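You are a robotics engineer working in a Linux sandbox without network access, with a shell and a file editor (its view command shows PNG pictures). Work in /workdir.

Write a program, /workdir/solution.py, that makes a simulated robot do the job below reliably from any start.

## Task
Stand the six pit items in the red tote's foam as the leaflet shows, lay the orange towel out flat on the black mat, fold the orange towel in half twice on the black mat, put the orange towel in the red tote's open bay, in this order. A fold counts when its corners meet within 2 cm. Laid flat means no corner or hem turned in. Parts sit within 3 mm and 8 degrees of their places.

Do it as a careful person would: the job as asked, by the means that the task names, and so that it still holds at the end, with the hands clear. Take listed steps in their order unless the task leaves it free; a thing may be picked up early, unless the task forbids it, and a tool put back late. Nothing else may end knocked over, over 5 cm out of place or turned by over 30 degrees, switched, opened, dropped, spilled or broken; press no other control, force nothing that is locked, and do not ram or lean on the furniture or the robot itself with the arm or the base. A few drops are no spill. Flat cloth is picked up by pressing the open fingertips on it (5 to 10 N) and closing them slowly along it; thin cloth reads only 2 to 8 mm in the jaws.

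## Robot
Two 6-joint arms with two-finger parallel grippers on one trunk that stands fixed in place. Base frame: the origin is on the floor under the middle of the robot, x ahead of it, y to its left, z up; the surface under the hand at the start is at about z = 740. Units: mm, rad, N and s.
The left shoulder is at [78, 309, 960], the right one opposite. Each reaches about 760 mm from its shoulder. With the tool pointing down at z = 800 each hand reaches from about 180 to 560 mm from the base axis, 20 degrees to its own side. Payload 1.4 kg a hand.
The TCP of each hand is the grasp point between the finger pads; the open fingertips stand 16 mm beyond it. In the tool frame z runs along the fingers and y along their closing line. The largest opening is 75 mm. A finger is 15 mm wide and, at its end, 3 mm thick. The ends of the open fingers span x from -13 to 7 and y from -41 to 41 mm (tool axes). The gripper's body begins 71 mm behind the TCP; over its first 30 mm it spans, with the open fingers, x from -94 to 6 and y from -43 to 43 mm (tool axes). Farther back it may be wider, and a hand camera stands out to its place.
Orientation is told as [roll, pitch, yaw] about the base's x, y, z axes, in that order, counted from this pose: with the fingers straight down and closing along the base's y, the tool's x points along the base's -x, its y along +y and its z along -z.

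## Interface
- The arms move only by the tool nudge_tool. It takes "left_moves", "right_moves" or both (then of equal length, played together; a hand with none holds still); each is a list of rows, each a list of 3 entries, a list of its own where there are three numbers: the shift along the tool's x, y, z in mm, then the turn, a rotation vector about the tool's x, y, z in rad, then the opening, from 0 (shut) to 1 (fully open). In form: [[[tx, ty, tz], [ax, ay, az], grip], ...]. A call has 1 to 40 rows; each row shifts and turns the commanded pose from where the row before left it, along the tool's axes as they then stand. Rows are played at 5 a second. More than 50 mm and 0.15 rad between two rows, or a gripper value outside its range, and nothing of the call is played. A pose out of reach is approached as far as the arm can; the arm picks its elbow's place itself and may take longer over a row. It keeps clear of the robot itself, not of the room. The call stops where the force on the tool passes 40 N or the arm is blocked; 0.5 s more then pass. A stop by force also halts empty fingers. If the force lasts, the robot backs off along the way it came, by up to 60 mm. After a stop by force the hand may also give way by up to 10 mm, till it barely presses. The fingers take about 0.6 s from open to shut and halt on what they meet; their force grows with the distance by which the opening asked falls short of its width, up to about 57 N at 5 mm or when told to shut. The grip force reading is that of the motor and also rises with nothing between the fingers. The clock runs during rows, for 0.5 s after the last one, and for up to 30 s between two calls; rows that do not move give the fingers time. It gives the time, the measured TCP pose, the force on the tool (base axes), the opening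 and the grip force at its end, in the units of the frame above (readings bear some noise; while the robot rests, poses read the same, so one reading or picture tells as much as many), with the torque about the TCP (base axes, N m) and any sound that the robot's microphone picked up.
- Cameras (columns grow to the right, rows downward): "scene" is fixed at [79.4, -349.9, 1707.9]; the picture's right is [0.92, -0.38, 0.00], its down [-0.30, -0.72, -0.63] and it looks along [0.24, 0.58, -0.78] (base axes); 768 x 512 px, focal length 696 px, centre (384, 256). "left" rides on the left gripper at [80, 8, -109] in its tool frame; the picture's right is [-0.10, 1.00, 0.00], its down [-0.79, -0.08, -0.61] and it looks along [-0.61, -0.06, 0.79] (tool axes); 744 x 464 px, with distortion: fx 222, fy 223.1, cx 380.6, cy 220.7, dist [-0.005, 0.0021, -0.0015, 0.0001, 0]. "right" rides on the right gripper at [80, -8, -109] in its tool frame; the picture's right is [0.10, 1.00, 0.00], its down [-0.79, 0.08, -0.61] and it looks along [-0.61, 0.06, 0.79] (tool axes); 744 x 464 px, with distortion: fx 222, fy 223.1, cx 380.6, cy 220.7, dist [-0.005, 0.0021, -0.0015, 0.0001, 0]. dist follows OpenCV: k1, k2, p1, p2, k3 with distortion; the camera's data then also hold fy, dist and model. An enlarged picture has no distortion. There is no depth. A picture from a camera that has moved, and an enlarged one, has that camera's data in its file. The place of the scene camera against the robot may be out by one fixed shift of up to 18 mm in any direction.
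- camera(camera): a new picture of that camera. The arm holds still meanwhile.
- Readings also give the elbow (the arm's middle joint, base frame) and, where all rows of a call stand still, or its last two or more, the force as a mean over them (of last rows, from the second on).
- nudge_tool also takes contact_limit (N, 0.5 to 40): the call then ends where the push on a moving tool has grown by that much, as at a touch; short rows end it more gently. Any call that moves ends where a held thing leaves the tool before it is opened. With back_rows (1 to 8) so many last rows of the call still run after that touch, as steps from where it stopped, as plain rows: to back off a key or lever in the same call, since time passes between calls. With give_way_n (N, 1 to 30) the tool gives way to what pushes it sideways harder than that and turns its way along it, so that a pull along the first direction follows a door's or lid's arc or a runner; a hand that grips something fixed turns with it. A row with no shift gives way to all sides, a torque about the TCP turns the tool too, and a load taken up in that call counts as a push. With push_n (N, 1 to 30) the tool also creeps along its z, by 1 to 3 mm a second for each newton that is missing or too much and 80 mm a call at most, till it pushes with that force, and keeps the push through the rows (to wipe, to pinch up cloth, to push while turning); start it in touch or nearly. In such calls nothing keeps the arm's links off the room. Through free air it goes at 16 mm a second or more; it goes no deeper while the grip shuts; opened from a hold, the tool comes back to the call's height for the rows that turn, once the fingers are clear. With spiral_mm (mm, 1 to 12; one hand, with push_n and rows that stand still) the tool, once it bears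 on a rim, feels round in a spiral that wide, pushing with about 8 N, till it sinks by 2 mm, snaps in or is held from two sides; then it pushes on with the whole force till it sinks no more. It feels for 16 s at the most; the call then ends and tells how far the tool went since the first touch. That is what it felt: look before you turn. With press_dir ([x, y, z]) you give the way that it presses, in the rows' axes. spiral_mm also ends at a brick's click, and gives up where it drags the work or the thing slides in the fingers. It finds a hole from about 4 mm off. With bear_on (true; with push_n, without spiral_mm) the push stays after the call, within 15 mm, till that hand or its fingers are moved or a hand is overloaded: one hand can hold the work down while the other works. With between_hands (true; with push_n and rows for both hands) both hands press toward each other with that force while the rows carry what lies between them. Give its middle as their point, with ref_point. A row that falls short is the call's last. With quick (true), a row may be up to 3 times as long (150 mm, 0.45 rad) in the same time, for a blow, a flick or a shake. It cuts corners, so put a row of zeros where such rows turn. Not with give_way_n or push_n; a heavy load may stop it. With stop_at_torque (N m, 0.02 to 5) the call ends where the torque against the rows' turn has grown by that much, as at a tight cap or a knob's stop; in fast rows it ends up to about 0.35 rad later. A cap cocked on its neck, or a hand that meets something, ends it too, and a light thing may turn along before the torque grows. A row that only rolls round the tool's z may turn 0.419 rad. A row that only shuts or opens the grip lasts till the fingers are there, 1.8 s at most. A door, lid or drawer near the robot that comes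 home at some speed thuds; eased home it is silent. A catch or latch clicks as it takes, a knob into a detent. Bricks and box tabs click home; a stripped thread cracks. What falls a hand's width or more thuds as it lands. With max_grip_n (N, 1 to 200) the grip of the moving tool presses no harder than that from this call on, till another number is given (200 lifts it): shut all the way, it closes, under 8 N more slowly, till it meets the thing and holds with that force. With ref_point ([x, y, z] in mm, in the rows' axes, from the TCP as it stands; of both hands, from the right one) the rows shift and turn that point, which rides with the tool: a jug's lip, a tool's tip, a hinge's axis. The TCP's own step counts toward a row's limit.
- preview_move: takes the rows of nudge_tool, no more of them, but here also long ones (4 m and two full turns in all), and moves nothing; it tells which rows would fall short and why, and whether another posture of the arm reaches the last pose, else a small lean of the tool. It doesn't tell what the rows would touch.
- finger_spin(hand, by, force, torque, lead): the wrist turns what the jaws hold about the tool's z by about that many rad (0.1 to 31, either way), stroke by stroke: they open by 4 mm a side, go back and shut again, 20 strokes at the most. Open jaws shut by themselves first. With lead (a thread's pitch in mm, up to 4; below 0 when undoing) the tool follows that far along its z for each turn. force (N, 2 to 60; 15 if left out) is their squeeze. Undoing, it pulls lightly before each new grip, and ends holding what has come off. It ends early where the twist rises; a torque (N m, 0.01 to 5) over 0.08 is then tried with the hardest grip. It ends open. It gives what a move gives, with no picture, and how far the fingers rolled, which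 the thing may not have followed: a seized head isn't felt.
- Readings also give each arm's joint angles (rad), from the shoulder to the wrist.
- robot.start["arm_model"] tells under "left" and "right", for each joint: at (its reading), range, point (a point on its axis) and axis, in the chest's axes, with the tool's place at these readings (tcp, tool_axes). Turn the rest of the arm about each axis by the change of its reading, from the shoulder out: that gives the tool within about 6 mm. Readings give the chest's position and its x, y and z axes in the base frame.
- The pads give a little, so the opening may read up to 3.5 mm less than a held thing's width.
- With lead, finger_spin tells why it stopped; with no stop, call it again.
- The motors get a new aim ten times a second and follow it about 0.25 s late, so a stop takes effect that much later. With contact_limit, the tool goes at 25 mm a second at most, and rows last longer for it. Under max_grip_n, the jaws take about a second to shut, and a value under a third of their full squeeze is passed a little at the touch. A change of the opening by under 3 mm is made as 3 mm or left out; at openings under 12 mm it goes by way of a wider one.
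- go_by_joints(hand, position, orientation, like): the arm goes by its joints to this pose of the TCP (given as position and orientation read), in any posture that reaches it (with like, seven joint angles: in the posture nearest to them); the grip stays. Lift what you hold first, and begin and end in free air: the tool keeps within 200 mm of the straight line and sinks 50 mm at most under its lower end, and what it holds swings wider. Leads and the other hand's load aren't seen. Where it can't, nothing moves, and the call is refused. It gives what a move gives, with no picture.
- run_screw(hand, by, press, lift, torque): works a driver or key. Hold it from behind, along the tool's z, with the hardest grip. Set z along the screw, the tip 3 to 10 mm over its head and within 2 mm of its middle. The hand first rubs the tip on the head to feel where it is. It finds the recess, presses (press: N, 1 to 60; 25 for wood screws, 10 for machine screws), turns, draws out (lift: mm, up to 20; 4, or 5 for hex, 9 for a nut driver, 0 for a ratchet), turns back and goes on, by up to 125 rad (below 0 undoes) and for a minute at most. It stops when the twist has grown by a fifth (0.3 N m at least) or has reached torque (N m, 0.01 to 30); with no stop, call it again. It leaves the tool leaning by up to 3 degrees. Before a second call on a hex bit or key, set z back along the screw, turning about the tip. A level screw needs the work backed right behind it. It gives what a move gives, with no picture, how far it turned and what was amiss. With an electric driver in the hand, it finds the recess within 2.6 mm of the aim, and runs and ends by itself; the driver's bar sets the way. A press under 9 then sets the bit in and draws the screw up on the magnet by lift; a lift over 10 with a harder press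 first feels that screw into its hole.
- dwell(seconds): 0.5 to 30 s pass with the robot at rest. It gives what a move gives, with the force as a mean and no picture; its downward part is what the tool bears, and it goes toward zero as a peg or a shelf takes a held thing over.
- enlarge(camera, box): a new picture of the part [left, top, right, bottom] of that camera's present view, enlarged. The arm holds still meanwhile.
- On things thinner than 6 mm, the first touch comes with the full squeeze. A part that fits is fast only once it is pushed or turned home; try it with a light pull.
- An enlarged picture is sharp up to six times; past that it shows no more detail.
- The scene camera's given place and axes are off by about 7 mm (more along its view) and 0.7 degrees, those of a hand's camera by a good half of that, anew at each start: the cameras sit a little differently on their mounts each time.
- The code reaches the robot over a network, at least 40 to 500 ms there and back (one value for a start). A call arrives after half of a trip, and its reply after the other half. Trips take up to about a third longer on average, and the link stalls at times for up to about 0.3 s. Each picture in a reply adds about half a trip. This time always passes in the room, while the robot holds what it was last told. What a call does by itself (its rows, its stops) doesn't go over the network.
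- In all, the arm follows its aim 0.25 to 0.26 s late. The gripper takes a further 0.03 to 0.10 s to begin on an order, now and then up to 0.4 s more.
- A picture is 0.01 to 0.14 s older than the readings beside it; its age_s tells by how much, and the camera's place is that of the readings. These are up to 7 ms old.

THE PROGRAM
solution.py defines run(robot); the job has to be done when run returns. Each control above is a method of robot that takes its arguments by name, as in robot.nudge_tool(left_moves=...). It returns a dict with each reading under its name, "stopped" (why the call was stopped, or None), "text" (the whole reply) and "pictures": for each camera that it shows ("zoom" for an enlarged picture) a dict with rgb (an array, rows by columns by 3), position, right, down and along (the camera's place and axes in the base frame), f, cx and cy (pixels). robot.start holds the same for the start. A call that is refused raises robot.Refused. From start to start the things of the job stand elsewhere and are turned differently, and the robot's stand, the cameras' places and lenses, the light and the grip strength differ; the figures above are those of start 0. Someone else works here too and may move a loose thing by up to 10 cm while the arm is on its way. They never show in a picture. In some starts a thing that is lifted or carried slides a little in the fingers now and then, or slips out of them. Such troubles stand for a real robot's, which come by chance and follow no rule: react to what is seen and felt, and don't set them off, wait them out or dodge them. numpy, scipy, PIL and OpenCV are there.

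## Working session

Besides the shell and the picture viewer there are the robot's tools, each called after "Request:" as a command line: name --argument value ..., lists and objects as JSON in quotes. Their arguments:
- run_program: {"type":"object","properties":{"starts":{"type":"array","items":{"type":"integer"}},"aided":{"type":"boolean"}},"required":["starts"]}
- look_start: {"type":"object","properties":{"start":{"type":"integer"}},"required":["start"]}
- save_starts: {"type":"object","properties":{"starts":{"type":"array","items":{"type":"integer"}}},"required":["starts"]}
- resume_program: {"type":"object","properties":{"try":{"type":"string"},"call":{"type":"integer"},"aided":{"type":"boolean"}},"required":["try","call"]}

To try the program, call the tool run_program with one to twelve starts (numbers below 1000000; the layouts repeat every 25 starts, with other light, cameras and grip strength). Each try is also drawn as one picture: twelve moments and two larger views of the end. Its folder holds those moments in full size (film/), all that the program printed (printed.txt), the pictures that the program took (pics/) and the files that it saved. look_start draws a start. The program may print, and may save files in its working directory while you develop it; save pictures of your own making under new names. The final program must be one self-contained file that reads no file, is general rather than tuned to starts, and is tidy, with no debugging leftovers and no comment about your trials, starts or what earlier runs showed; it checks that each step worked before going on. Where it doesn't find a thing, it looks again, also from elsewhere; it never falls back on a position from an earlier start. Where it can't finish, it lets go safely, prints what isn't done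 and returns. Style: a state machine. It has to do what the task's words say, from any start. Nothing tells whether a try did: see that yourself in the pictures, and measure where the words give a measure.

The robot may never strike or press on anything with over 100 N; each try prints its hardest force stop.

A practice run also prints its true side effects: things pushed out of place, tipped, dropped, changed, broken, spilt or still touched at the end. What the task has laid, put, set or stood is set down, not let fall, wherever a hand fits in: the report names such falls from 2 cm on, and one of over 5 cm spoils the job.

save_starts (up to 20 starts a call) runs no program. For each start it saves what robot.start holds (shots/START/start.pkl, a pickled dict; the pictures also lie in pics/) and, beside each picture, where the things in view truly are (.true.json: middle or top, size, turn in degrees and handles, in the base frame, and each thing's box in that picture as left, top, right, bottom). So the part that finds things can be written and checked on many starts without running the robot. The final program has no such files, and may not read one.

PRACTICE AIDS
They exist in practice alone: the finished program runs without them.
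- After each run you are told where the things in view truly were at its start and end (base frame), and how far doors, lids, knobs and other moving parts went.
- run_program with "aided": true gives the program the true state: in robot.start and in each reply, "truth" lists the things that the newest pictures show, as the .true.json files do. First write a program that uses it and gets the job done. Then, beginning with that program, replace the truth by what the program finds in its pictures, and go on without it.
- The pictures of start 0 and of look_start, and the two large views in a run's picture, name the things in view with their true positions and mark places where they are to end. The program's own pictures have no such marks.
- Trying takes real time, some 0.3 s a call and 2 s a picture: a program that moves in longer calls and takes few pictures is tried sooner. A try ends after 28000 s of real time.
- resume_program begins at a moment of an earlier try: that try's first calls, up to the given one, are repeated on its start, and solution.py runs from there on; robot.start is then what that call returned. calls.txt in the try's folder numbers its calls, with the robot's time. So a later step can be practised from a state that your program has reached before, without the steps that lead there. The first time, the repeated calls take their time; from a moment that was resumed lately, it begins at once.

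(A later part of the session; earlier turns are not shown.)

```bash
cd /workdir; cat src/30_rig.py; cat dev/t_seam.py
```

```text
# ---------------------------------------------------------------- moving and looking

NEVER = 1e3
NO_LAYER = 0.8


@dataclass
class Block:
    """An upright obstacle: the pose of its foot, its radius or half sides, and its height."""
    frame: np.ndarray
    half: tuple
    height: float
    hollow: bool = False

    @property
    def top(self):
        return self.frame[2, 3] + self.height

    def across(self, points):
        """Level distance from the obstacle's side."""
        local = (points - self.frame[:3, 3]) @ self.frame[:3, :2]
        if len(self.half) == 1:
            return length(local) - self.half[0]
        across = corner_distance(abs(local[..., 0]) - self.half[0], abs(local[..., 1]) - self.half[1])
        return abs(across + 1.5) - 1.5 if self.hollow else across

    def corners(self, spacing=10):
        foot = outline(self.half, spacing)[0]
        return carry(self.frame, np.vstack([at_height(foot, 0.0), at_height(foot, self.height)]))


@dataclass
class Heap:
    """An upright obstacle over a convex outline that runs anticlockwise."""
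    foot: np.ndarray
    top: float

    def across(self, points):
        outward = unit(np.roll(self.foot, -1, 0) - self.foot)[:, ::-1] * [1, -1]
        return (points[..., :2] @ outward.T - np.sum(self.foot * outward, 1)).max(-1)

    def corners(self):
        return np.vstack([at_height(self.foot, 0.0), at_height(self.foot, self.top / 2)])


def corner_distance(a, b):
    """Signed distance from a right-angled corner, given those from its two sides."""
    return np.hypot(np.maximum(a, 0), np.maximum(b, 0)) + np.minimum(np.maximum(a, b), 0)


def room_distance(points):
    """Distance to what stands round the mat: sill, window, leaflet, and the next table's things."""
    x, y, z = np.moveaxis(points, -1, 0)
    sill = np.maximum(320 - y, z - 140)
    window = 385 - y
    leaflet = np.maximum(np.maximum(0.9 * (172 + 0.45 * z - x), y - 40), z - 270)
    next_table = np.maximum(y + 565, z - 80)
    return np.minimum(np.minimum(sill, window), np.minimum(leaflet, next_table))


def between(a, b, speed, turn_speed=0.12):
    """Poses on the straight way from a to b, one for each row."""
    twist = twist_between(a, b)
    count = int(np.ceil(max(length(twist[3:]) / speed, length(twist[:3]) / turn_speed, 1)))
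    return [twisted(a, twist * (i + 1) / count) for i in range(count)]


class Rig:
    """The robot, moved and read in the world frame."""

    def __init__(self, robot):
        self.robot = robot
        self.readings = dict(robot.start)
        self.aim = {hand: self.read(hand) for hand in HANDS}
        self.opening = {hand: min(self.width(hand), FULL_OPENING) for hand in HANDS}
        self.calibration = None
        self.blocks = {}
        self.filled = set()
        self.load = dict.fromkeys(HANDS)
        self.pressed = set()
        self.lenses = {}

    def call(self, control, **arguments):
        try:
            reply = getattr(self.robot, control)(**arguments)
        except self.robot.Refused as refusal:
            raise StepFailed(f"{control} was refused: {refusal}") from refusal
        self.readings.update(reply)
        return reply

    def read(self, hand):
        turn = Rotation.from_euler("xyz", self.readings[hand + "_orientation"]).as_matrix()
        return pose(self.readings[hand + "_position"], turn @ TOOL_DOWN)

    def joints(self, hand):
        return np.delete(self.readings[hand + "_joint angles"], 2)

    def width(self, hand):
        return self.readings[hand + "_gripper_width"]

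    def tool(self, hand):
        return self.calibration.true_pose(hand, self.read(hand), self.joints(hand))

    def root(self, hand):
        return carry(self.calibration.base, arm_root(hand)[None])[0]

    def solve(self, hand, tools):
        return solve_joints(hand, inverse(self.calibration.base) @ tools)

    def hand_points(self, hand, opening=None):
        """Tool-frame points and radii of the hand as it is, with its load, or of the bare hand at an opening."""
        points, radii = hand_balls(self.width(hand) if opening is None else opening)
        if self.load[hand] is None or opening is not None:
            return points, radii
        return np.vstack([points, self.load[hand]]), np.r_[radii, np.zeros(len(self.load[hand]))]

    def body(self, hand, q, opening=None):
        """World points and radii of the whole arm and of what it holds."""
        arm, arm_radii = arm_balls(hand, q)
        points, radii = self.hand_points(hand, opening)
        points = np.concatenate([carry(link_frames(hand, q)[6], points), arm], -2)
        return carry(self.calibration.base, points), np.r_[radii, arm_radii]

    def bulk(self, hand, q):
        """A few large balls round the arm, for keeping the two arms apart."""
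        arm, radii = arm_balls(hand, q)
        balls = np.vstack([HAND_BALLS, [(-5, 0, -5, 25), (-25, 35, -55, 40), (-25, -35, -55, 40), (-60, 0, -85, 55)]])
        frames = link_frames(hand, q)
        joints = [carry(frames[0], -np.outer((0, 60), UP)), carry(frames[1], UPPER_ARM * UP[None])]
        points = np.concatenate([carry(frames[6], balls[:, :3]), *joints, arm], -2)
        return carry(self.calibration.base, points), np.r_[balls[:, 3], 65, 65, 80, radii]

    def arms_apart(self, hand, q, other_q):
        (a, a_radii), (b, b_radii) = self.bulk(hand, q), self.bulk(OTHER[hand], other_q)
        return (length(a[..., :, None, :] - b[..., None, :, :]) - a_radii[:, None] - b_radii).min((-1, -2))

    def crowding(self, hand, q):
        """What it costs to come near the other arm while that holds something and cannot make way."""
        return 0.1 * np.maximum(60 - self.arms_apart(hand, q, self.joints(OTHER[hand])), 0) * self.holds(OTHER[hand])

    def pocket(self, item):
        return self.calibration.tote @ flat_pose(*item.middle, 0, POCKET_FLOOR)

    def obstacles(self):
        base, tote = self.calibration.base, self.calibration.tote
        return {"trunk": Block(base @ pose([45, 0, 790]), (132, 442), 67),
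                "mast": Block(base @ pose([-30, 0, 850]), (60,), 1000),
                "rim": Block(tote, tuple(TOTE_HALF), RIM_TOP, hollow=True),
                "foam": Block(tote @ flat_pose(*FOAM_MIDDLE, 0), tuple(FOAM_HALF), FOAM_TOP), **self.blocks}

    def distance(self, points, spare=()):
        """Distance from points to the nearest obstacle that is not spared."""
        nearest = room_distance(points)
        if "table" not in spare:
            nearest = np.minimum(nearest, points[..., 2])
        for name, block in self.obstacles().items():
            if name not in spare:
                nearest = np.minimum(nearest, corner_distance(block.across(points), points[..., 2] - block.top))
        return nearest

    def pose_costs(self, hand, tools, opening, spare=()):
        """How awkward each tool pose is for working on the table; NEVER or more where it cannot be taken."""
        costs = np.full(tools.shape[:-2], NEVER)
        lean = np.arccos(np.clip(-tools[..., 2, 2], -1, 1))
        index = np.nonzero(lean < 1.0)
        q, margin = self.solve(hand, tools[index])
        margin = np.minimum(margin, self.solve(hand, shifted(tools[index], 50 * UP))[1] + 0.1)
        index, q, margin = tuple(axis[margin > 0.05] for axis in index), q[margin > 0.05], margin[margin > 0.05]
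        points, radii = self.body(hand, q, opening)
        floor = (self.distance(points, (*spare, *self.blocks)) - radii).min(-1)
        room = (self.distance(points, (*spare, "table", "foam", "rim", "towel")) - radii).min(-1)
        costs[index] = (lean[index] ** 2 + 6 * np.maximum(0.25 - margin, 0) + 0.1 * abs(q[:, 5])
                        + 0.02 * np.maximum(7 - room, 0) ** 2 + NEVER * ((floor < 0) | (room < -5)))
        if "towel" in self.blocks and "towel" not in spare:
            costs[index] += 0.03 * np.maximum(-(self.distance(points, spare) - radii).min(-1), 0)
        return costs

    def clearance(self, hand, q, spare=(), opening=None):
        points, radii = self.body(hand, q, opening)
        return (self.distance(points, spare) - radii).min(-1)

    def play(self, aims, openings=None, **options):
        """Plays base-frame aims row by row; tells why the robot stopped, or None."""
        count = max(len(way) for way in aims.values())
        for first in range(0, count, 40):
            moves, reached = {}, dict(self.aim)
            for hand, way in aims.items():
                rows = moves[hand + "_moves"] = []
                widths = np.broadcast_to((openings or {}).get(hand, self.opening[hand]), count)
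                for i in range(first, min(first + 40, count)):
                    goal = way[min(i, len(way) - 1)]
                    step = inverse(reached[hand]) @ goal
                    reached[hand], self.opening[hand] = goal, float(np.clip(widths[i], 0, FULL_OPENING))
                    rows.append([step[:3, 3].tolist(), to_rotvec(step[:3, :3]).tolist(),
                                 self.opening[hand] / FULL_OPENING])
            reply = self.call("nudge_tool", **moves, **options)
            for hand in aims:
                self.aim[hand] = reached[hand]
                if reply["stopped"] or f"{hand} hand out of reach" in reply["text"] or "push_n" in options:
                    self.aim[hand] = self.read(hand)
                    self.pressed.add(hand)
            if reply["stopped"]:
                return reply["stopped"]
        return None

    def hang_free(self, hand):
        """Once a hand that pressed on something or strayed is in free air again, its aim is where it is."""
        behind = twist_between(self.aim[hand], self.read(hand))
        if hand in self.pressed or length(behind[3:]) > 28 or length(behind[:3]) > 0.1:
            self.aim[hand] = self.read(hand)
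            self.pressed.discard(hand)

    def move(self, hand, goal, speed=30, opening=None, **options):
        """Takes one hand straight to a world pose, at so many mm a row."""
        way = between(self.aim[hand], self.calibration.reading_for(hand, goal), speed)
        return self.play({hand: way}, None if opening is None else {hand: opening}, **options)

    def shift(self, hand, by, speed=20, **options):
        """Shifts the hand's aim by a world vector."""
        goal = shifted(self.aim[hand], np.asarray(by) @ self.calibration.base[:3, :3])
        return self.play({hand: between(self.aim[hand], goal, speed)}, **options)

    def lower(self, hand, goal, limit=12):
        """Takes a hand down to a world pose, keeping its present lag; tells whether it met something. The joints'
        friction may stop it too, so it goes on more gently for as long as it gets ahead."""
        left = np.inf
        for force in (limit, limit / 2, limit / 2):
            miss = twist_between(self.read(hand), self.calibration.reading_for(hand, goal))
            if length(miss[3:]) > left - 4:
                break
            left = length(miss[3:])
            if not self.play({hand: between(self.aim[hand], twisted(self.aim[hand], miss), 5)}, contact_limit=force):
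                return False
        return True

    def lift(self, hand, by, speed=12):
        """Raises a hand until it truly has risen, however deep its aim lay."""
        top = self.tool(hand)[2, 3] + by
        for _ in range(5):
            self.shift(hand, (top - self.tool(hand)[2, 3]) * UP, speed)
            if self.tool(hand)[2, 3] > top - by / 3:
                break
        self.hang_free(hand)

    def settle(self, hand, goal, within=0.6, tries=5):
        """Works the soft, sticky joints up to a nearby pose."""
        for _ in range(tries):
            miss = twist_between(self.read(hand), self.calibration.reading_for(hand, goal))
            if length(miss[3:] * [1, 1, 0.6]) < within and length(miss[:3]) < 0.02:
                return
            aim = twisted(self.aim[hand], miss * np.repeat([0.5, 0.9], 3))
            self.play({hand: between(self.aim[hand], aim, 10) + [aim]})

    def grip(self, hand, opening, rows=1, **options):
        widths = np.linspace(min(self.width(hand), FULL_OPENING), opening, rows + 1)[1:]
        return self.play({hand: [self.aim[hand]] * rows}, {hand: widths}, **options)

    def holds(self, hand):
        return self.load[hand] is not None and self.width(hand) > NO_LAYER

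    def let_go(self, hand):
        """Sets down what the hand holds, opens the fingers, wide for cloth, and, if the hand is low, raises it."""
        if self.holds(hand):
            self.lower(hand, shifted(self.tool(hand), -self.tool(hand)[2, 3] * UP), limit=9)
        self.load[hand] = None
        if self.opening[hand] < 1:
            self.grip(hand, self.width(hand) + (16 if self.width(hand) > 10 else 50), rows=3)
        height = self.tool(hand)[2, 3]
        if height < 95:
            self.lift(hand, 115 - height, speed=20)

    def route(self, hand, goal_q, spare=()):
        """Postures on a clear way through the joints' space."""
        start, other_q = self.joints(hand), self.joints(OTHER[hand])
        share = np.linspace(0, 1, 25)[:, None]
        straight = start + share * (goal_q - start)
        rng = np.random.default_rng(0)

        def room(q):
            return np.min([self.clearance(hand, q, spare), self.arms_apart(hand, q, other_q),
                           shoulder_gap(hand, link_frames(hand, q)[6])], 0)

        ends = room(np.array([start, goal_q]))
        need = np.minimum(25, np.minimum(ends[0] - 1 + 120 * share[:, 0], ends[1] - 1 + 120 * share[::-1, 0]))
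        bow, shape = np.zeros((2, 6)), np.sin(np.pi * share * [1, 2])
        for size, count in ((0, 1), (0.2, 60), (0.3, 80), (0.3, 80), (0.2, 80)):
            bows = bow + size * rng.normal(size=(count, 2, 6)) * [[1], [0.4]] * [0.5, 1, 1, 1, 0.5, 0.3]
            bows[0] = bow
            ways = np.clip(straight + shape @ bows, np.minimum(JOINT_LOW + 0.02, straight),
                           np.maximum(JOINT_HIGH - 0.02, straight))
            lack = np.maximum(need - room(ways), 0)
            best = np.argmin(lack.sum(1) + 3 * length(bows.reshape(count, -1)))
            bow = bows[best]
            if lack[best].max() < 1:
                return ways[best]
        if (room(ways[best]) < np.minimum(need, 8)).any():
            raise StepFailed(f"the {hand} arm has no clear way")
        return ways[best]

    def travel(self, hand, goal, opening=None, spare=(), speed=45):
        """Takes one hand through free air to a world pose."""
        self.hang_free(hand)
        goal_q, margin = solve_joints(hand, self.calibration.reading_for(hand, goal))
        if margin < -0.25:
            raise StepFailed(f"the {hand} arm does not reach")
        way = self.route(hand, np.clip(goal_q, JOINT_LOW + 0.01, JOINT_HIGH - 0.01), spare)
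        self.pass_through({hand: link_frames(hand, way[1:])[6]}, speed, opening)

    def glide(self, hand, goal, gap=15, speed=15):
        """Carries a load level and low, round or over what is in the way, so that it cannot fall far."""
        self.hang_free(hand)
        start, share = self.tool(hand), np.linspace(0, 1, 40)[:, None]
        turn = goal[:3, :3] @ start[:3, :3].T
        yaw = np.arctan2(turn[1, 0] - turn[0, 1], turn[0, 0] + turn[1, 1])
        tilts = from_rotvec(share * to_rotvec(turn_about(2, -yaw) @ turn)) @ start[:3, :3]
        turns = turn_about(2, share.T * [[yaw], [yaw - np.copysign(2 * np.pi, yaw)]]) @ tilts
        bows = np.random.default_rng(0).normal(size=(60, 2, 2)) * np.linspace(0, 90, 60)[:, None, None] * [[1], [0.5]]
        places = start[:3, 3] + share * (goal - start)[:3, 3] + at_height(np.sin(np.pi * share * [1, 2]) @ bows, 0.0)
        tools = pose(places[:, None], turns).reshape(-1, len(share), 4, 4)
        points, radii = self.hand_points(hand)
        points = carry(tools, points)
        ground = np.zeros(points.shape[:-1])
        for block in self.obstacles().values():
            beside = block.across(points) - radii
            neared = (beside < np.maximum(beside[:, [0, -1]].min(1, keepdims=True) - 2, 3)).any(1, keepdims=True)
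            ground = np.maximum(ground, (block.top + 5) * (neared & (beside < 22)))
        lift = maximum_filter1d(np.maximum(ground + radii + gap - points[..., 2], 0).max(-1), 3)
        tools[..., 2, 3] += lift
        q, margin = self.solve(hand, tools)
        room = np.minimum((room_distance(points + lift[..., None, None] * UP) - radii).min(-1),
                          self.arms_apart(hand, q, self.joints(OTHER[hand])))
        bad = (margin < np.minimum(0.15, margin[:, [0, -1]].min(1, keepdims=True) - 0.01).clip(0.02))
        bad |= (room < min(gap, room[:, [0, -1]].min() - 1))
        cost = np.sum(length(np.diff(tools[..., :3, 3], axis=1)) * (20 + lift[:, 1:]), 1) + 1e7 * bad.any(1)
        if cost.min() >= 1e7:
            return self.travel(hand, shifted(goal, 25 * UP), speed=speed)
        self.pass_through({hand: [self.calibration.reading_for(hand, tool) for tool in tools[cost.argmin()]]}, speed)

    def pass_through(self, marks, speed, opening=None, slack=35):
        """Plays equally long chains of base-frame aims, one for each hand, at an even pace."""
        marks = {hand: [self.aim[hand], *way] for hand, way in marks.items()}
        steps = {hand: np.array([twist_between(a, b) for a, b in zip(way, way[1:])]) for hand, way in marks.items()}
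        quick = bool(speed >= 50)
        pace = np.max([np.maximum(length(way[:, 3:]) / speed, length(way[:, :3]) / (0.4 if quick else 0.135))
                       for way in steps.values()], 0)
        time = np.r_[0, np.cumsum(pace + 1e-6)]
        rows = np.interp(np.linspace(0, time[-1], int(np.ceil(time[-1])) + 1)[1:-1], time, np.arange(len(time)))
        aims = {hand: [twisted(way[int(row)], steps[hand][int(row)] * (row % 1)) for row in rows] + way[-1:] * 2
                for hand, way in marks.items()}
        stopped = self.play(aims, None if opening is None else dict.fromkeys(marks, opening), quick=quick)
        for hand, way in marks.items():
            if stopped or length(self.read(hand)[:3, 3] - way[-1][:3, 3]) > slack:
                raise StepFailed(f"the {hand} arm fell short ({stopped or 'out of reach'})")

    def rest_pose(self, hand):
        """A raised pose near the arm's own shoulder that is clear of the room and of the work."""
        swings = np.radians(np.arange(-50, 80, 10))
        q = np.tile([0, -0.55, 2.15, 1.2, np.pi / 2, 0], (len(swings), 1))
        q[:, 0] = -swings
        merit = np.minimum(self.clearance(hand, q), 50) - 10 * abs(swings - 0.45)
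        return self.calibration.base @ link_frames(hand, q[merit.argmax()])[6]

    def rest(self, hand):
        goal = self.rest_pose(hand)
        if length(goal[:3, 3] - self.tool(hand)[:3, 3]) > 60:
            self.travel(hand, goal)

    def calibrate(self, pictures):
        """Starts the calibration from pictures of the present moment; tells whether they show the station."""
        mat = find_mat(pictures)
        if mat is None:
            return False

        def agreement(order):
            self.calibration = Calibration(mat, pictures[0].stated[:3, 2])
            for picture in order:
                if picture.camera != "scene":
                    self.calibration.see_fingers(picture, self.width(picture.camera))
                self.register(picture)
            return sum(picture.merit for picture in order)

        merit = agreement(max((pictures[i:] + pictures[:i] for i in range(len(pictures))), key=agreement))
        self.calibration.settled = True
        return merit > 60

    def register(self, picture):
        """Finds the picture's true pose, with the robot's own parts masked out."""
        hand = picture.camera
        picture.hidden[:] = 0
        arm = () if hand == "scene" else (self.read(hand), self.joints(hand))
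        picture.frame, _ = self.calibration.camera_frame(picture, *(arm or (None, None)))
        for other in HANDS:
            tool = self.tool(other)
            parts = [finger_points(self.width(other), side) for side in (1, -1)] + [BODY_CORNERS]
            if other == hand:
                parts = [piece for finger in parts[:2] for piece in (finger[:24], finger[18:])] + parts[2:]
                parts.append(np.array(list(itertools.product((-14, -44), (-32, 32), (-100, -175))), float))
            else:
                picture.hide_balls(*self.body(other, self.joints(other)))
            for points in parts:
                if other == hand or picture.depth(carry(tool, points)).min() > 30:
                    picture.hide_hull(carry(tool, points), 1.0 if other == hand else 6)
        trunk = self.obstacles()["trunk"].corners(spacing=20)
        if (picture.depth(trunk) > 20).any():
            picture.hide_hull(trunk[picture.depth(trunk) > 20], 0)
        by_robot = picture.hidden.copy()
        loads = [carry(self.tool(other), load) for other, load in self.load.items() if load is not None]
        for points in loads + [block.corners() for name, block in self.blocks.items() if name != "towel"]:
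            if len(points) and picture.depth(points).min() > 20:
                picture.hide_hull(points, 2)
        picture.covered = cv2.dilate(picture.hidden, np.ones((9, 9)))
        picture.orange = towel_pixels(picture)
        picture.hidden[cv2.dilate(cv2.erode(picture.orange, np.ones((5, 5))), np.ones((9, 9))) > 0.5] = 255
        self.calibration.see_station(picture, *arm, filled=self.filled)
        self.blocks.update({name: block_of(ITEMS[name], self.pocket(ITEMS[name])) for name in self.filled})
        picture.hidden = by_robot
        add_bleached(picture)
        return picture

    def snapshot(self, camera):
        self.lenses[camera] = self.call("camera", camera=camera)["pictures"][camera]
        return Picture(self.lenses[camera], camera)

    def look(self, camera, around=None, margin=15):
        """A registered picture; enlarged round the given world points, if any."""
        if around is None or camera == "scene":
            lens = self.register(self.snapshot(camera))
            if around is None:
                return lens
        else:
            lens = Picture(self.lenses[camera], camera)
            lens.frame, _ = self.calibration.camera_frame(lens, self.read(camera), self.joints(camera))
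        pixels = np.clip(lens.project(around), 0, lens.size)
        low, high = pixels.min(0) - margin, pixels.max(0) + margin
        size = lens.size * np.clip(((high - low) / lens.size).max(), 1 / 5.5, 0.97)
        corner = np.clip((low + high - size) / 2, 0, lens.size - size)
        reply = self.call("enlarge", camera=camera, box=np.r_[corner, corner + size].astype(int).tolist())
        return self.register(Picture(reply["pictures"]["zoom"], camera))

    def viewpoint(self, hand, target, distance, steep=1.0, gaze=0.3):
        """A clear tool pose whose camera sees the target, ahead of the fingertips, from high above."""
        azimuth, lean, roll, far, ahead = (grid.ravel() for grid in np.meshgrid(
            heading(target - self.root(hand)) + np.radians([-30, -15, 0, 15, 30]), np.radians(np.arange(-18, 80, 8)),
            [0.0], distance * np.array([0.85, 1, 1.2, 1.5]), np.radians([12, 18, 24, 30])))
        turn = tool_turn(azimuth, lean, roll)
        sight = np.column_stack([-np.sin(ahead), 0 * ahead, np.cos(ahead)]) * far[:, None]
        tools = pose(target - np.einsum("nij,nj->ni", turn, sight + camera_mount(hand)[:3, 3]), turn)
        q, margin = self.solve(hand, tools)
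        cost = (steep * abs(lean + ahead) + abs(np.log(far / distance)) + 1.5 * abs(ahead - gaze)
                + 0.2 * abs(q[:, 5]) + 20 * np.maximum(0.1 - margin, 0)
                + 0.1 * np.maximum(35 - self.clearance(hand, q), 0) + self.crowding(hand, q))
        return tools[cost.argmin()]

    def nearest_hand(self, place):
        return min(HANDS, key=lambda hand: length(self.root(hand) - place))

    def lookouts(self):
        """Hands and the places that they look at in a search, nearest to where a hand is first."""
        targets = at_height(np.array([(0, -110), (-10, -390), (0, 130), (-130, -230), (130, -230)]), 0.0)
        pairs = [(hand, target) for hand in HANDS for target in targets if length(self.root(hand) - target) < 800]
        return sorted(pairs, key=lambda pair: length(self.tool(pair[0])[:3, 3] - pair[1]))

    def make_way(self, hand, goal):
        """Rests the other arm if it is free and near this hand's way to the goal."""
        way = np.linspace(self.joints(hand), self.solve(hand, goal)[0], 8)
        if not self.holds(OTHER[hand]) and self.arms_apart(hand, way, self.joints(OTHER[hand])).min() < 70:
            self.rest(OTHER[hand])

    def go(self, hand, goal, **options):
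        self.make_way(hand, goal)
        self.travel(hand, goal, **options)
from rounds import *
def strip(ps,a,b):
    places=np.linspace(a,b,100)[8:-8,None]+np.arange(-40,41)[:,None]*axes(heading(b-a))[1]
    best=None
    for p in ps:
        px=p.project(at_height(places,9.)); shown=p.within(px)&(p.sample(p.covered,px)==0)
        if best is None or shown.mean()>best[0].mean(): best=shown,np.log(p.sample(p.rgb,px)+8)
    return best
def seam(ps,a,b):
    shown,sh=strip(ps,a,b)
    g=length(gaussian_filter1d(sh,0.9,axis=1,order=1))
    floor=np.median(g[shown]) if shown.any() else 1
    ev=np.where(shown,np.clip((g/floor-2)/3,0,1),0.5)
    score=np.zeros(ev.shape[1])
    for row in ev: score=maximum_filter1d(score,3)+row
    return score.max()/len(ev),ev,floor
if __name__=='__main__':
    ims=[]
    for r in rounds('084*'):
        if not r['prev'] or r['prev']['span']<395 or 'draw_out' not in r['prev']['acts']: continue
        ps=pics(r); im=top('/'.join([r['run']]+r['cams'])); T=r['true'][:,:2]
        for i,j in itertools.combinations(range(4),2):
            if 270<length(T[i]-T[j])<420:
                s,ev,fl=seam(ps,T[i],T[j]); uv=lambda c:[int(290-c[1]),int(230-c[0])]
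                n=min(T[i],T[j],key=lambda t:t[0])
                cv2.putText(im,f'{s:.2f}',np.add(uv(n),[-30,35]).tolist(),0,1.0,(255,255,255),2)
        ims.append(im)
    print(len(ims)); mont(ims[:30],6,'/tmp/m.png',0.52)
```

```bash
cd /workdir; cat src/40_items.py; cat dev/ed.py; cat dev/ttrace.py; cat dev/full.py
```

```text
# ---------------------------------------------------------------- standing the items in the foam

ITEM_GRIP_N = 35
PICK_PLAY, RELEASE_PLAY = 16.0, 8.0
TOTE_ROOM_X, TOTE_ROOM_Y = 30.0, 26.0      # how far the tote can slide before it meets the leaflet or the mat


def grasps_of(item):
    """Tool poses in the item's frame, as [like turn of the item, kind of grasp], with each kind's width and cost."""
    kinds = []
    for azimuth in np.arange(0, 2 * np.pi / item.symmetry - 0.01, np.pi / 2):
        width = 2 * (item.half[0] if item.round else abs(turn_about(2, azimuth)[:2, 1] @ item.half))
        for lean, back in itertools.product(np.radians(np.arange(-180, 180, 7.5)), (0, 9)):
            if width < FULL_OPENING - 10:
                tool = pose([0, -9 * (item.symmetry == 1), item.grip_height], tool_turn(azimuth, lean))
                kinds.append((tool @ pose([0, 0, -back]), round(width), back / 15 + width / 100))
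    tools, widths, costs = map(np.array, zip(*kinds))
    return flat_pose(0, 0, np.arange(item.symmetry) * 2 * np.pi / item.symmetry)[:, None] @ tools, widths, costs


def block_of(item, frame):
    if frame[2, 2] > 0.95:
        return Block(frame, item.half, item.height)
    points = carry(frame, item.points)
    middle, sides, degrees = cv2.minAreaRect(np.float32(points[:, :2]))
    return Block(flat_pose(*middle, np.radians(degrees)), (sides[0] / 2, sides[1] / 2), points[:, 2].max())


def like_turn(item, frame, wanted):
    """Among the poses in which the item looks as in this one, the one turned most like the wanted pose."""
    count = 360 if item.round else item.symmetry
    frames = frame @ flat_pose(0, 0, np.arange(count) * 2 * np.pi / count)
    return frames[np.sum(frames[:, :3, :3] * wanted[:3, :3], (1, 2)).argmax()]


def leaning_poses(item, seat):
    """Poses in which the item leans on the rim of its pocket."""
    pivot = pose([0, 0, FOAM_TOP - POCKET_FLOOR])
    turns = from_rotvec(np.vstack([at_height(tilt * ring(8), 0.0) for tilt in (0.25, 0.55, 0.85)]))
    frames = seat @ pivot @ pose(np.zeros(3), turns) @ inverse(pivot)
    return shifted(frames, np.outer(POCKET_FLOOR - carry(frames, item.points)[..., 2].min(1), UP))


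@dataclass
class Transfer:
    """One pick and place; the grasp is the tool's pose in the item's frame."""
    hand: str
    grasp: np.ndarray
    width: float
    start: np.ndarray
    end: np.ndarray
    into_pocket: bool


class Packer:
    """States that stand the six items in the foam; each state gives the next one."""

    def __init__(self, rig):
        self.rig = rig
        self.poses = {}
        self.item = self.transfer = self.tote_home = None
        self.cramped, self.drawn_out = list(ITEMS.values()), False
        self.setbacks = Counter()
        self.chance = np.random.default_rng(0)

    def undone(self):
        return [f"stand the {name} in the foam" for name in ITEMS if name not in self.rig.filled]

    def begin(self):
        rig = self.rig
        pictures = [rig.look(camera, MAT_CORNERS, margin=8) for camera in ("scene",) + HANDS]
        self.tote_home = rig.calibration.tote
        self.survey(pictures, 0.5)
        heap = towel_heap(pictures)
        if heap is not None:
            rig.blocks["towel"] = heap
        return self.choose

    def choose(self):
        waiting = [item for name, item in ITEMS.items() if name not in self.rig.filled and self.setbacks[name] < 12]
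        if not waiting:
            return self.finish
        for self.item in waiting:
            if self.item.name not in self.poses:
                return self.search
        swept = self.swept_by_tote()
        in_the_way = [item for item in waiting
                      if swept is not None and swept.across(carry(self.poses[item.name], item.points)).min() < 0]
        if swept is not None and not in_the_way:
            return self.draw_tote_out
        self.item = (in_the_way or waiting)[0]
        self.transfer = self.plan(swept)
        return self.hover

    def search(self):
        rig, item = self.rig, self.item
        if self.setbacks[item.name]:
            self.check_seat(self.view_pocket(rig.pocket(item)), item)
            if item.name in self.poses:
                return self.choose
        for hand, target in rig.lookouts():
            rig.go(hand, rig.viewpoint(hand, target, 300), opening=FULL_OPENING)
            rig.look(hand)
            picture = rig.look(hand, target + at_height(ring(8) * 190, 0.0))
            self.survey([picture], 0.6)
            sure, frame = find_item(picture, item, rig.calibration.tote, tipped=True)
            if sure > 0.3 and self.examine(hand, item, frame):
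                return self.choose
        self.setbacks[item.name] += 5
        raise StepFailed(f"the {item.name} is nowhere to be seen")

    def hover(self):
        rig, item, transfer = self.rig, self.item, self.transfer
        tool = transfer.start @ transfer.grasp
        tool[2, 3] = carry(transfer.start, item.points)[:, 2].max() + FINGERTIP + 20
        rig.go(transfer.hand, tool, opening=FULL_OPENING)
        self.survey([rig.look(transfer.hand)], 0.68)
        if not self.examine(transfer.hand, item, self.poses[item.name]):
            raise StepFailed(f"the {item.name} is not where it was seen")
        self.note(item, like_turn(item, self.poses[item.name], transfer.start))
        if length(carry(self.poses[item.name] - transfer.start, item.points)).max() < 7 and item.name not in rig.filled:
            return self.pick
        self.setbacks[item.name] += 0.4
        return self.choose

    def pick(self):
        rig, item, transfer, hand = self.rig, self.item, self.transfer, self.transfer.hand
        tool = self.poses[item.name] @ transfer.grasp
        rig.grip(hand, transfer.width + PICK_PLAY)
        rig.settle(hand, shifted(tool, (rig.tool(hand)[2, 3] - tool[2, 3] - 10) * UP), within=3.5, tries=3)
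        if rig.lower(hand, tool):
            raise StepFailed(f"the fingers met something on their way down to the {item.name}")
        rig.settle(hand, tool, within=1.3, tries=3)
        rig.grip(hand, transfer.width - 1, rows=3, max_grip_n=ITEM_GRIP_N)
        rig.grip(hand, 0)
        if not -4.5 < rig.width(hand) - transfer.width < 2.5:
            raise StepFailed(f"the fingers did not close on the {item.name}")
        grasp = inverse(self.poses[item.name]) @ rig.tool(hand)
        across = carry(inverse(grasp), item.points)[:, 1]
        self.forget(item)
        self.hold(grasp @ pose([0, (across.min() + across.max()) / 2, 0]))
        rig.lift(hand, 25)
        return self.carry_over

    def carry_over(self):
        """Takes the item over its place, and again if that turns out to be elsewhere or is not made out."""
        rig, hand = self.rig, self.transfer.hand
        for _ in range(3):
            self.check_hold()
            goal = self.end_tool(32 if self.transfer.into_pocket else 18)
            rig.make_way(hand, goal)
            rig.glide(hand, goal)
            if not self.look_in_hand() and self.transfer.into_pocket:
                rig.look("scene")
                rig.lift(hand, 40)
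                rig.look(hand)
            elif length((self.end_tool() - goal)[:2, 3]) < 12:
                break
        return self.insert if self.transfer.into_pocket else self.set_down

    def insert(self):
        rig, hand = self.rig, self.transfer.hand
        depth = FOAM_TOP - POCKET_FLOOR
        for attempt in range(4):
            if rig.pose_costs(hand, self.end_tool(4)[None], rig.width(hand))[0] >= NEVER:
                raise StepFailed(f"the {self.item.name} sits badly in the fingers")
            rig.settle(hand, self.end_tool(depth + 7), within=1.5)
            self.look_in_hand()
            rig.settle(hand, self.end_tool(depth + 2), within=0.6)
            rig.shift(hand, -24 * UP, speed=3, contact_limit=8)
            if self.height_left() > 3.5:
                rig.shift(hand, -20 * UP, speed=3, contact_limit=6)
            if 3.5 < self.height_left() < (NEVER if attempt else 7):
                rig.play({hand: [rig.aim[hand]] * 2}, push_n=8, spiral_mm=4, press_dir=(-rig.tool(hand)[2, :3]).tolist())
            self.check_hold()
            if self.height_left() < 7:
                return self.release
            rig.lift(hand, 22)
            rig.calibration.loosen("tote", [1, 1, 0.005])
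        raise StepFailed(f"the {self.item.name} does not go into its pocket")

    def set_down(self):
        self.rig.settle(self.transfer.hand, self.end_tool(6), within=2, tries=3)
        self.rig.shift(self.transfer.hand, -14 * UP, speed=3, contact_limit=6)
        return self.release

    def release(self):
        rig, item, transfer, hand = self.rig, self.item, self.transfer, self.transfer.hand
        plays = [play for play in (24, 16, 12) if rig.clearance(hand, rig.joints(hand), ("table", "foam", "rim"),
                                                                transfer.width + play) > 2]
        rig.grip(hand, transfer.width + max(plays, default=RELEASE_PLAY), rows=3)
        rig.load[hand] = None
        rig.lift(hand, item.height + 15)
        rig.calibration.loosen("tote", [0.7, 0.7, 0.004])
        self.note(item, transfer.end)
        if transfer.into_pocket:
            rig.filled.add(item.name)
        self.survey([rig.look(hand)], 0.68, but=item)
        if transfer.into_pocket and not self.check_seat(hand, item):
            raise StepFailed(f"the {item.name} is not seated")
        self.setbacks[item.name] += 0.6
        return self.choose

    def draw_tote_out(self):
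        self.drag_tote(shifted(self.tote_home, self.tote_shift()), lift=6)
        self.cramped, self.drawn_out = [], True
        return self.choose

    def finish(self):
        rig = self.rig
        hand = self.view_pocket(rig.calibration.tote @ flat_pose(*FOAM_MIDDLE, 0, FOAM_TOP))
        seated = [self.check_seat(hand, ITEMS[name]) for name in sorted(rig.filled)]
        return self.slide_tote_back if all(seated) else self.choose

    def slide_tote_back(self):
        shift = (self.rig.calibration.tote - self.tote_home)[:3, 3]
        if self.drawn_out and length(shift) > 45 and self.setbacks["tote"] < 3:
            self.setbacks["tote"] += 1
            self.drag_tote(shifted(self.tote_home, [TOTE_ROOM_X, TOTE_ROOM_Y / 2, 0]), lift=0)
        return None

    def recover(self):
        """Sets down what is still held, lets go and rises."""
        rig = self.rig
        if self.item is not None:
            self.setbacks[self.item.name] += 1
        for hand in HANDS:
            if rig.holds(hand) and self.transfer.into_pocket:
                return self.put_aside
            rig.let_go(hand)
        return self.choose if self.tote_home is not None else self.begin

    def put_aside(self):
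        rig, transfer = self.rig, self.transfer
        transfer.into_pocket = False
        rig.lift(transfer.hand, 20)
        frames = self.relay_poses(replace(self.item, symmetry=1), False)
        costs = rig.pose_costs(transfer.hand, frames @ transfer.grasp, transfer.width + PICK_PLAY)
        transfer.end = frames[(costs + frames[:, 1, 3] / 500).argmin()]
        return self.carry_over

    def note(self, item, frame):
        self.poses[item.name] = frame
        self.rig.blocks[item.name] = block_of(item, frame)

    def forget(self, item):
        self.poses.pop(item.name, None)
        self.rig.blocks.pop(item.name, None)
        self.rig.filled.discard(item.name)

    def survey(self, pictures, least, but=None):
        """Notes the waiting items that the pictures show in a new place."""
        for name, item in ITEMS.items():
            if name not in self.rig.filled and item is not but:
                sure, frame = max((find_item(picture, item, self.rig.calibration.tote) for picture in pictures),
                                  key=lambda match: match[0])
                if sure > least and (name not in self.poses or self.rig.blocks[name].across(frame[:3, 3]) > 0):
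                    self.note(item, frame)

    def examine(self, hand, item, frame):
        """Finds the item anew in an enlarged picture of its place; tells whether it is there."""
        if length((frame - self.rig.pocket(item))[:2, 3]) < 20 and carry(frame, item.points)[:, 2].min() < FOAM_TOP - 4:
            self.check_seat(hand, item)
            return item.name in self.poses
        picture = self.rig.look(hand, carry(frame, item.points), margin=25)
        sure, found = find_item(picture, item, self.rig.calibration.tote, tipped=True, expected=frame)
        self.forget(item)
        if sure > 0.45 or sure > 0.35 and length((found - frame)[:3, 3]) < 6:
            self.note(item, found)
        return item.name in self.poses

    def view_pocket(self, pocket):
        rig, hand = self.rig, self.rig.nearest_hand(pocket[:3, 3])
        rig.go(hand, rig.viewpoint(hand, pocket[:3, 3], self.chance.uniform(200, 280)), opening=FULL_OPENING)
        rig.look(hand)
        return hand

    def check_seat(self, hand, item):
        """Whether the item stands upright and fully down in its pocket, as far as it is in sight. If it leans there,
        its pose is noted, so that it is taken anew."""
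        rig = self.rig
        picture = rig.look(hand, carry(rig.pocket(item), item.points), margin=25)
        seat = rig.pocket(item)
        for other in map(ITEMS.get, rig.filled):
            if length(rig.pocket(other)[:2, 3] - picture.eye[:2]) < length(seat[:2, 3] - picture.eye[:2]):
                picture.hide_hull(carry(rig.pocket(other), other.points), 1)
        sunk = item.sunk(seat)
        coloured = not item.hues or match_colour(picture, likeness(picture, item.hues), sunk, seat, 2)[0] > 0.06
        hidden = picture.shows(picture.project(carry(seat, sunk.points))).mean() < 0.4
        frame, upright = fit_item(picture, sunk, seat, np.diag(np.square([0.02, 0.02, 0.02, 0.6, 0.6, 1.5])))
        fit, least = upright, max(1.2 * upright.share, 0.75)
        for guess in leaning_poses(item, seat) if least < 1 and not hidden else ():
            trial_frame, trial = fit_item(picture, item.sunk(guess), guess, np.diag(np.square([0.12, 0.12, 0.05, 2.5, 2.5, 2.5])))
            if trial.share > max(least, fit.share) and trial.matched > max(1.15 * upright.matched, 30):
                frame, fit = trial_frame, trial
        down = length((frame - seat) @ [0, 0, item.height / 2, 1]) < 4.4 and frame[2, 2] > np.cos(np.radians(11))
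        seated = coloured and fit.share > 0.45 and down or hidden and item.name in rig.filled
        self.forget(item)
        if seated:
            self.note(item, seat)
            rig.filled.add(item.name)
        elif fit is not upright:
            self.note(item, frame)
        return seated

    def grasp_costs(self, hand, frames, play):
        """For each pose of the item and kind of grasp: what it costs, and with which like turn."""
        grasps, widths, extra = grasps_of(self.item)
        tools = frames[:, None, None] @ grasps
        costs = np.zeros(tools.shape[:-2]) + extra
        for width in set(widths):
            costs[..., widths == width] += self.rig.pose_costs(hand, tools[:, :, widths == width], width + play,
                                                               (self.item.name,))
        return costs.min(1), costs.argmin(1)

    def relay_poses(self, item, tipped, barred=None):
        """Poses on free parts of the mat where the item can be set down and taken anew."""
        spots = at_height(np.array(list(itertools.product(np.arange(-135, 136, 30), np.arange(-200, 201, 40)))), 10.0)
        room = self.rig.distance(spots, (item.name, "table"))
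        if barred is not None:
            room = np.minimum(room, barred.across(spots))
        frames = []
        for rest, span in item.resting_poses(tipped):
            free = spots[room >= min(length(carry(rest, item.points)[:, :2]).max() + 15, room.max())]
            for spot in self.chance.permutation(free)[:10 if tipped else 24]:
                frames += [flat_pose(*spot[:2], yaw) @ rest for yaw in np.arange(0, span - 0.1, np.pi / 6)]
        return np.array(frames)

    def plan(self, barred):
        """The first transfer of the cheapest chain that ends in the pocket, or else off the barred area."""
        item, start = self.item, self.poses[self.item.name]
        grasps, widths, _ = grasps_of(item)
        stops = [(start[None], PICK_PLAY), (self.rig.pocket(item)[None], RELEASE_PLAY)]
        for enough in (2.5, NEVER / 2):
            frames = np.concatenate([part for part, _ in stops])
            costs, turns = np.stack([np.concatenate([self.grasp_costs(hand, *stop) for stop in stops], 1)
                                     for hand in HANDS], 2)
            costs += min(0.3 * int(self.setbacks[item.name]), 1.5) * self.chance.random(costs.shape)
            costs[1] += 2 * np.arccos(-grasps[0, :, 2, 2]) ** 2
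            to_go = np.where(np.arange(len(frames)) == 1, 0.0, NEVER)
            for _ in range(3):
                to_go[2:] = (costs[2:] + (costs + to_go[:, None, None]).min(0)).min((1, 2)) + 1.0
            if barred is not None:
                to_go[1], to_go[2:] = NEVER, length(frames[2:, :3, 3] - start[:3, 3]) / 300
            total = costs[0] + costs + to_go[:, None, None]
            end, hand, kind = np.unravel_index(total.argmin(), total.shape)
            if total.min() < enough:
                taken, put = (grasps[int(turns[i, hand, kind]), kind] for i in (0, end))
                return Transfer(HANDS[hand], taken, widths[kind], start, frames[end] @ put @ inverse(taken), end == 1)
            stops.append((self.relay_poses(item, start[2, 2] < 0.9, barred), PICK_PLAY))
        if self.rig.obstacles()["trunk"].across(carry(self.rig.pocket(item), item.points)).min() < 10:
            self.cramped = [item]
        if self.setbacks[item.name] >= 2:
            del self.poses[item.name]
        raise StepFailed(f"no grasp takes the {item.name} to its pocket")

    def hold(self, grasp):
        self.transfer.grasp = grasp
        self.rig.load[self.transfer.hand] = carry(inverse(grasp), self.item.points[::4])

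    def check_hold(self):
        if self.rig.width(self.transfer.hand) < self.transfer.width - 8:
            raise StepFailed(f"the {self.item.name} slipped")

    def look_in_hand(self):
        """Measures how the item sits between the fingers; tells whether the camera also made out where it is."""
        rig, item, hand = self.rig, self.item, self.transfer.hand
        self.check_hold()
        locked = rig.look(hand).locked
        points = carry(rig.tool(hand) @ inverse(self.transfer.grasp), item.points[item.points[:, 2] < 53])
        picture = rig.look(hand, np.vstack([points, points - 15 * UP]), margin=22)
        tool = rig.tool(hand)
        axes = np.kron(np.eye(2), tool[:3, :3])

        def refit(frame, slid):
            doubt = [0.012, 0.05 * slid, 0.012, 2 * slid, 0.7, 2 * slid]
            return fit_item(picture, item, frame, axes @ np.diag(np.square(doubt)) @ axes.T)

        believed = tool @ inverse(self.transfer.grasp)
        (frame, fit), (slid_frame, slid_fit) = refit(believed, 1), refit(refit(believed, 4)[0], 1)
        if slid_fit.matched > 1.1 * fit.matched and slid_fit.share > fit.share:
            frame, fit = slid_frame, slid_fit
        if fit.share > 0.4:
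            self.hold(inverse(frame) @ tool)
        return locked or picture.locked

    def end_tool(self, above=0.0):
        end = self.transfer.end
        if self.transfer.into_pocket:
            end = like_turn(self.item, self.rig.pocket(self.item), end)
        return shifted(end @ self.transfer.grasp, above * UP)

    def height_left(self):
        return (self.rig.tool(self.transfer.hand) - self.end_tool())[2, 3]

    def tote_shift(self):
        """The least shift of the tote that brings the cramped pockets out from under the robot's shoulder plate."""
        shifts = np.array([(0, 0, 0)] + [(TOTE_ROOM_X, y, 0) for y in range(-30, 160, 2)], float)
        points = np.vstack([carry(self.tote_home @ flat_pose(*item.middle, 0), item.points) for item in self.cramped])
        room = self.rig.obstacles()["trunk"].across(points + shifts[:, None]).min(1)
        return shifts[np.argmax(np.minimum(room, 10) - 0.02 * length(shifts) - 8 * (length(shifts) > 45))]

    def swept_by_tote(self):
        """The area that has to be free for drawing the tote out; None if it can stay where it is."""
        if not self.cramped or not (self.drawn_out or self.tote_shift().any()):
            return None
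        return Block(shifted(self.tote_home, self.tote_shift()), tuple(TOTE_HALF + 18), RIM_TOP)

    def drag_tote(self, goal, lift):
        """Slides the tote to a pose by a grip on its rim, which is lifted a little to get it onto the mat."""
        rig = self.rig
        grasps = np.array([pose([x, TOTE_HALF[1] - 1.5, RIM_TOP], tool_turn(azimuth, lean))
                           for x in range(-30, 100, 15) for azimuth in (0, np.pi) for lean in (-0.25, 0, 0.25, 0.5)])
        costs = np.array([rig.pose_costs(hand, np.array([rig.calibration.tote, goal])[:, None] @ grasps, 26, ("rim",))
                          for hand in HANDS]).sum(1) + abs(grasps[:, 0, 3] + 15) / 100
        side, best = np.unravel_index(costs.argmin(), costs.shape)
        if costs.min() >= NEVER:
            raise StepFailed("no hand reaches the tote's rim")
        hand = HANDS[side]
        rig.go(hand, shifted(rig.calibration.tote @ grasps[best], 40 * UP), opening=26)
        rig.look(hand)
        tool = rig.calibration.tote @ grasps[best]
        rig.settle(hand, shifted(tool, 28 * UP), within=3, tries=3)
        if rig.lower(hand, tool):
            raise StepFailed("the fingers met something on their way down to the rim")
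        rig.settle(hand, tool, within=1.5, tries=3)
        rig.grip(hand, 0, rows=3, max_grip_n=ITEM_GRIP_N)
        grasp = inverse(rig.calibration.tote) @ rig.tool(hand)
        rig.shift(hand, 2.7 * lift * UP, speed=6)
        for height in (lift, 0):
            blocked = rig.lower(hand, shifted(goal @ grasp, height * UP), limit=20)
            if not blocked:
                rig.settle(hand, shifted(goal @ grasp, height * UP), within=2.5, tries=1)
            tote = rig.tool(hand) @ inverse(grasp)
            rig.calibration.move_tote([*tote[:2, 3], heading(tote[:, 0])])
            rig.look(hand)
            grasp = inverse(shifted(rig.calibration.tote, tote[2, 3] * UP)) @ rig.tool(hand)
            if blocked:
                break
        rig.let_go(hand)
        rig.calibration.loosen("tote", [3, 3, 0.02])
        rig.look(hand)
        if length((rig.calibration.tote - goal)[:2, 3]) > 9:
            raise StepFailed("the tote did not follow")
import glob
class Ed:
    def __init__(s,n): s.f=glob.glob(f'/workdir/src/{n}_*.py')[0] if isinstance(n,int) or n.isdigit() else n; s.s=open(s.f).read()
    def rep(s,a,b):
        assert s.s.count(a)==1,(s.s.count(a),a); s.s=s.s.replace(a,b); return s.save()
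    def span(s,a,z,b):
        assert s.s.count(a)==1,(s.s.count(a),a); i=s.s.index(a); j=s.s.index(z,i+1) if z else len(s.s); s.s=s.s[:i]+b+s.s[j:]; return s.save()
    def before(s,a,b): return s.rep(a,b+a)
    def save(s): open(s.f,'w').write(s.s); return s
LIMIT=2900; VERB=0
def tw(tag=''):
    r=wtruth('orange towel')
    if r is None: return
    c,o=r; dbg('TOWEL',tag,c.astype(int).tolist(),o); return c
def film(rig,tag='',cam='scene'):
    if 'orange towel' not in SPY.truth: return
    p=rig.look(cam); return tw(tag)
def _wrapc(cls,n,after=None,before=None):
    f=getattr(cls,n)
    def g(self,*a,**k):
        if before: before(self,*a,**k)
        r=f(self,*a,**k)
        if after: after(self,r,*a,**k)
        return r
    setattr(cls,n,g)
def _cs(c):
    r=wtruth('orange towel'); return f'({c.place[0]:.0f},{c.place[1]:.0f} {c.doubt:.1f}{"T" if r and length(r[0][:,:2]-c.place).min()<11 else ""})'
_wrapc(Spread,'__init__',lambda s,r,*a,**k:VERB and (dbg('  SPREAD area %.2f open %d'%(s.area/112000,s.open_ended.sum()),*map(_cs,s.corners)),tw()))
_wrapc(ClothHands,'take_hold',before=lambda s,h,T:dbg('  PINCH',h,T[:2,3].round(),'closing',np.degrees(heading(T[:3,1])).round(),'lean',np.degrees(np.arcsin(-T[2,0])).round(),'width',s.rig.width(h),'tips',s.tips(h).round(),'true',*_near(T[:2,3])))
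_wrapc(ClothHands,'stretch',lambda s,r,*a,**k:(dbg('  SPAN',r),film(s.rig,'stretched')))
def gap(tag):
    if 'orange towel' not in SPY.truth: return
    c=wtruth('orange towel')[0]; c=c[np.lexsort((c[:,2],(c[:,1]-c[:,1].min())//200))]; g=max(length(a[:2]-b[:2]) for a in c for b in c)
    dbg('   GAP',tag,*([int(g),(c[1:]-c[0]).astype(int).tolist()] if g<150 else ['pairs',(c[1::2]-c[::2]).astype(int).tolist()]),'at',c[0])
_wrapc(ClothHands,'steer',lambda s,r,ways,*a,**k:(VERB or max(length(r[h][:3,3]-s.tips(h)) for h in ways)>25) and dbg('  steered',*[f'{h[0]} {r[h][:3,3].round()} {s.tips(h).round()} bend {np.degrees(length(s.bend[h].ravel())):.0f} w{s.rig.width(h)}' for h in ways]))
_wrapc(ClothHands,'survey',lambda s,r,*a,**k:(dbg('  BOX %.2f'%(r.area/112000),*[np.round(x) for x in r.box(np.pi/2)[::2]],*map(_cs,r.corners)),tw(),gap('survey') if len(a)>1 else 0))
def _near(p):
    r=wtruth('orange towel')
    return [] if r is None else [(c-at_height(p,0.)).round().astype(int).tolist() for c in r[0] if length(c[:2]-p)<110]
_wrapc(Spread,'corner_like',lambda s,r,c,*a:dbg('  corner' if r is not c else '  UNSEEN corner',r.place.round(),'true-seen',*_near(r.place)))
_wrapc(Spread,'is_neat',lambda s,r,f,*a,**k:k or dbg('  NEAT',f,r,'cut',[int(length(s.rim-c.place).min()) for c in s.box_corners(0.)]))
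_wrapc(ClothHands,'lay',lambda s,r,ways,*a:dbg('  LAY',*[f'{h[0]} {w[0].round()} {w[-1].round()} at {s.tips(h).round()}' for h,w in ways.items()]))
def _rs(machine,patience):
    state=machine.begin
    while state is not None and patience>0 and time.time()-SPY.t0<LIMIT:
        it=getattr(machine,'item',None)
        dbg('STATE',state.__name__,it.name if it else '',wtruth(it.name) if it else '','call',SPY.n,'real %.0f'%(time.time()-SPY.t0))
        try: state=state()
        except StepFailed as failure:
            print(f"Setback: {failure}."); state,patience=machine.recover,patience-1
run_states=_rs
def _trace(cls):
    for n,f in list(vars(cls).items()):
        if n in('begin','choose','search','hover','pick','carry_over','insert','set_down','release','draw_tote_out','finish','slide_tote_back','recover','put_aside'):
            def g(self,f=f,n=n):
                it=getattr(self,'item',None); dbg('STATE',n,it.name if it else '',wtruth(it.name) if it else ''); return f(self)
            setattr(cls,n,g)
_plan=Packer.plan
def _plan2(self,*a):
    t=time.time(); tr=_plan(self,*a); T=tr.start@tr.grasp; E=tr.end@tr.grasp
    dbg('PLAN',self.item.name,tr.hand,'lean',np.degrees(np.arcsin(-T[2,0])),np.degrees(np.arcsin(-E[2,0])),'w',tr.width,tr.into_pocket,tr.start[:3,3],tr.start[2,:3],'->',tr.end[:3,3],tr.end[2,:3],time.time()-t); return tr
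Packer.plan=_plan2
_fi=fit_item
def fit_item(p,it,F,cov):
    G,fit=_fi(p,it,F,cov)
    who=sys._getframe(1).f_code.co_name
    if who not in('find_item','match') or who=='match' and cov[0,0]<0.001: dbg('    ',who,it.name,fit.matched,fit.share,np.degrees(fit.change[:3]),fit.change[3:],'mid',carry(G,np.array([[0,0,it.height/2]]))[0],'tilt',np.degrees(np.arccos(min(1,G[2,2]))),wtruth(it.name))
    return G,fit
_fd=find_item
def find_item(p,it,tote,tipped=False,expected=None):
    c,F=_fd(p,it,tote,tipped,expected)
    if tipped: dbg('     find',it.name,c,*(() if F is None else (carry(F,np.array([[0,0,it.height/2]]))[0],F[2,:3])),wtruth(it.name))
    return c,F
_run=run
@harness
def run(robot):
    _run(robot)
```

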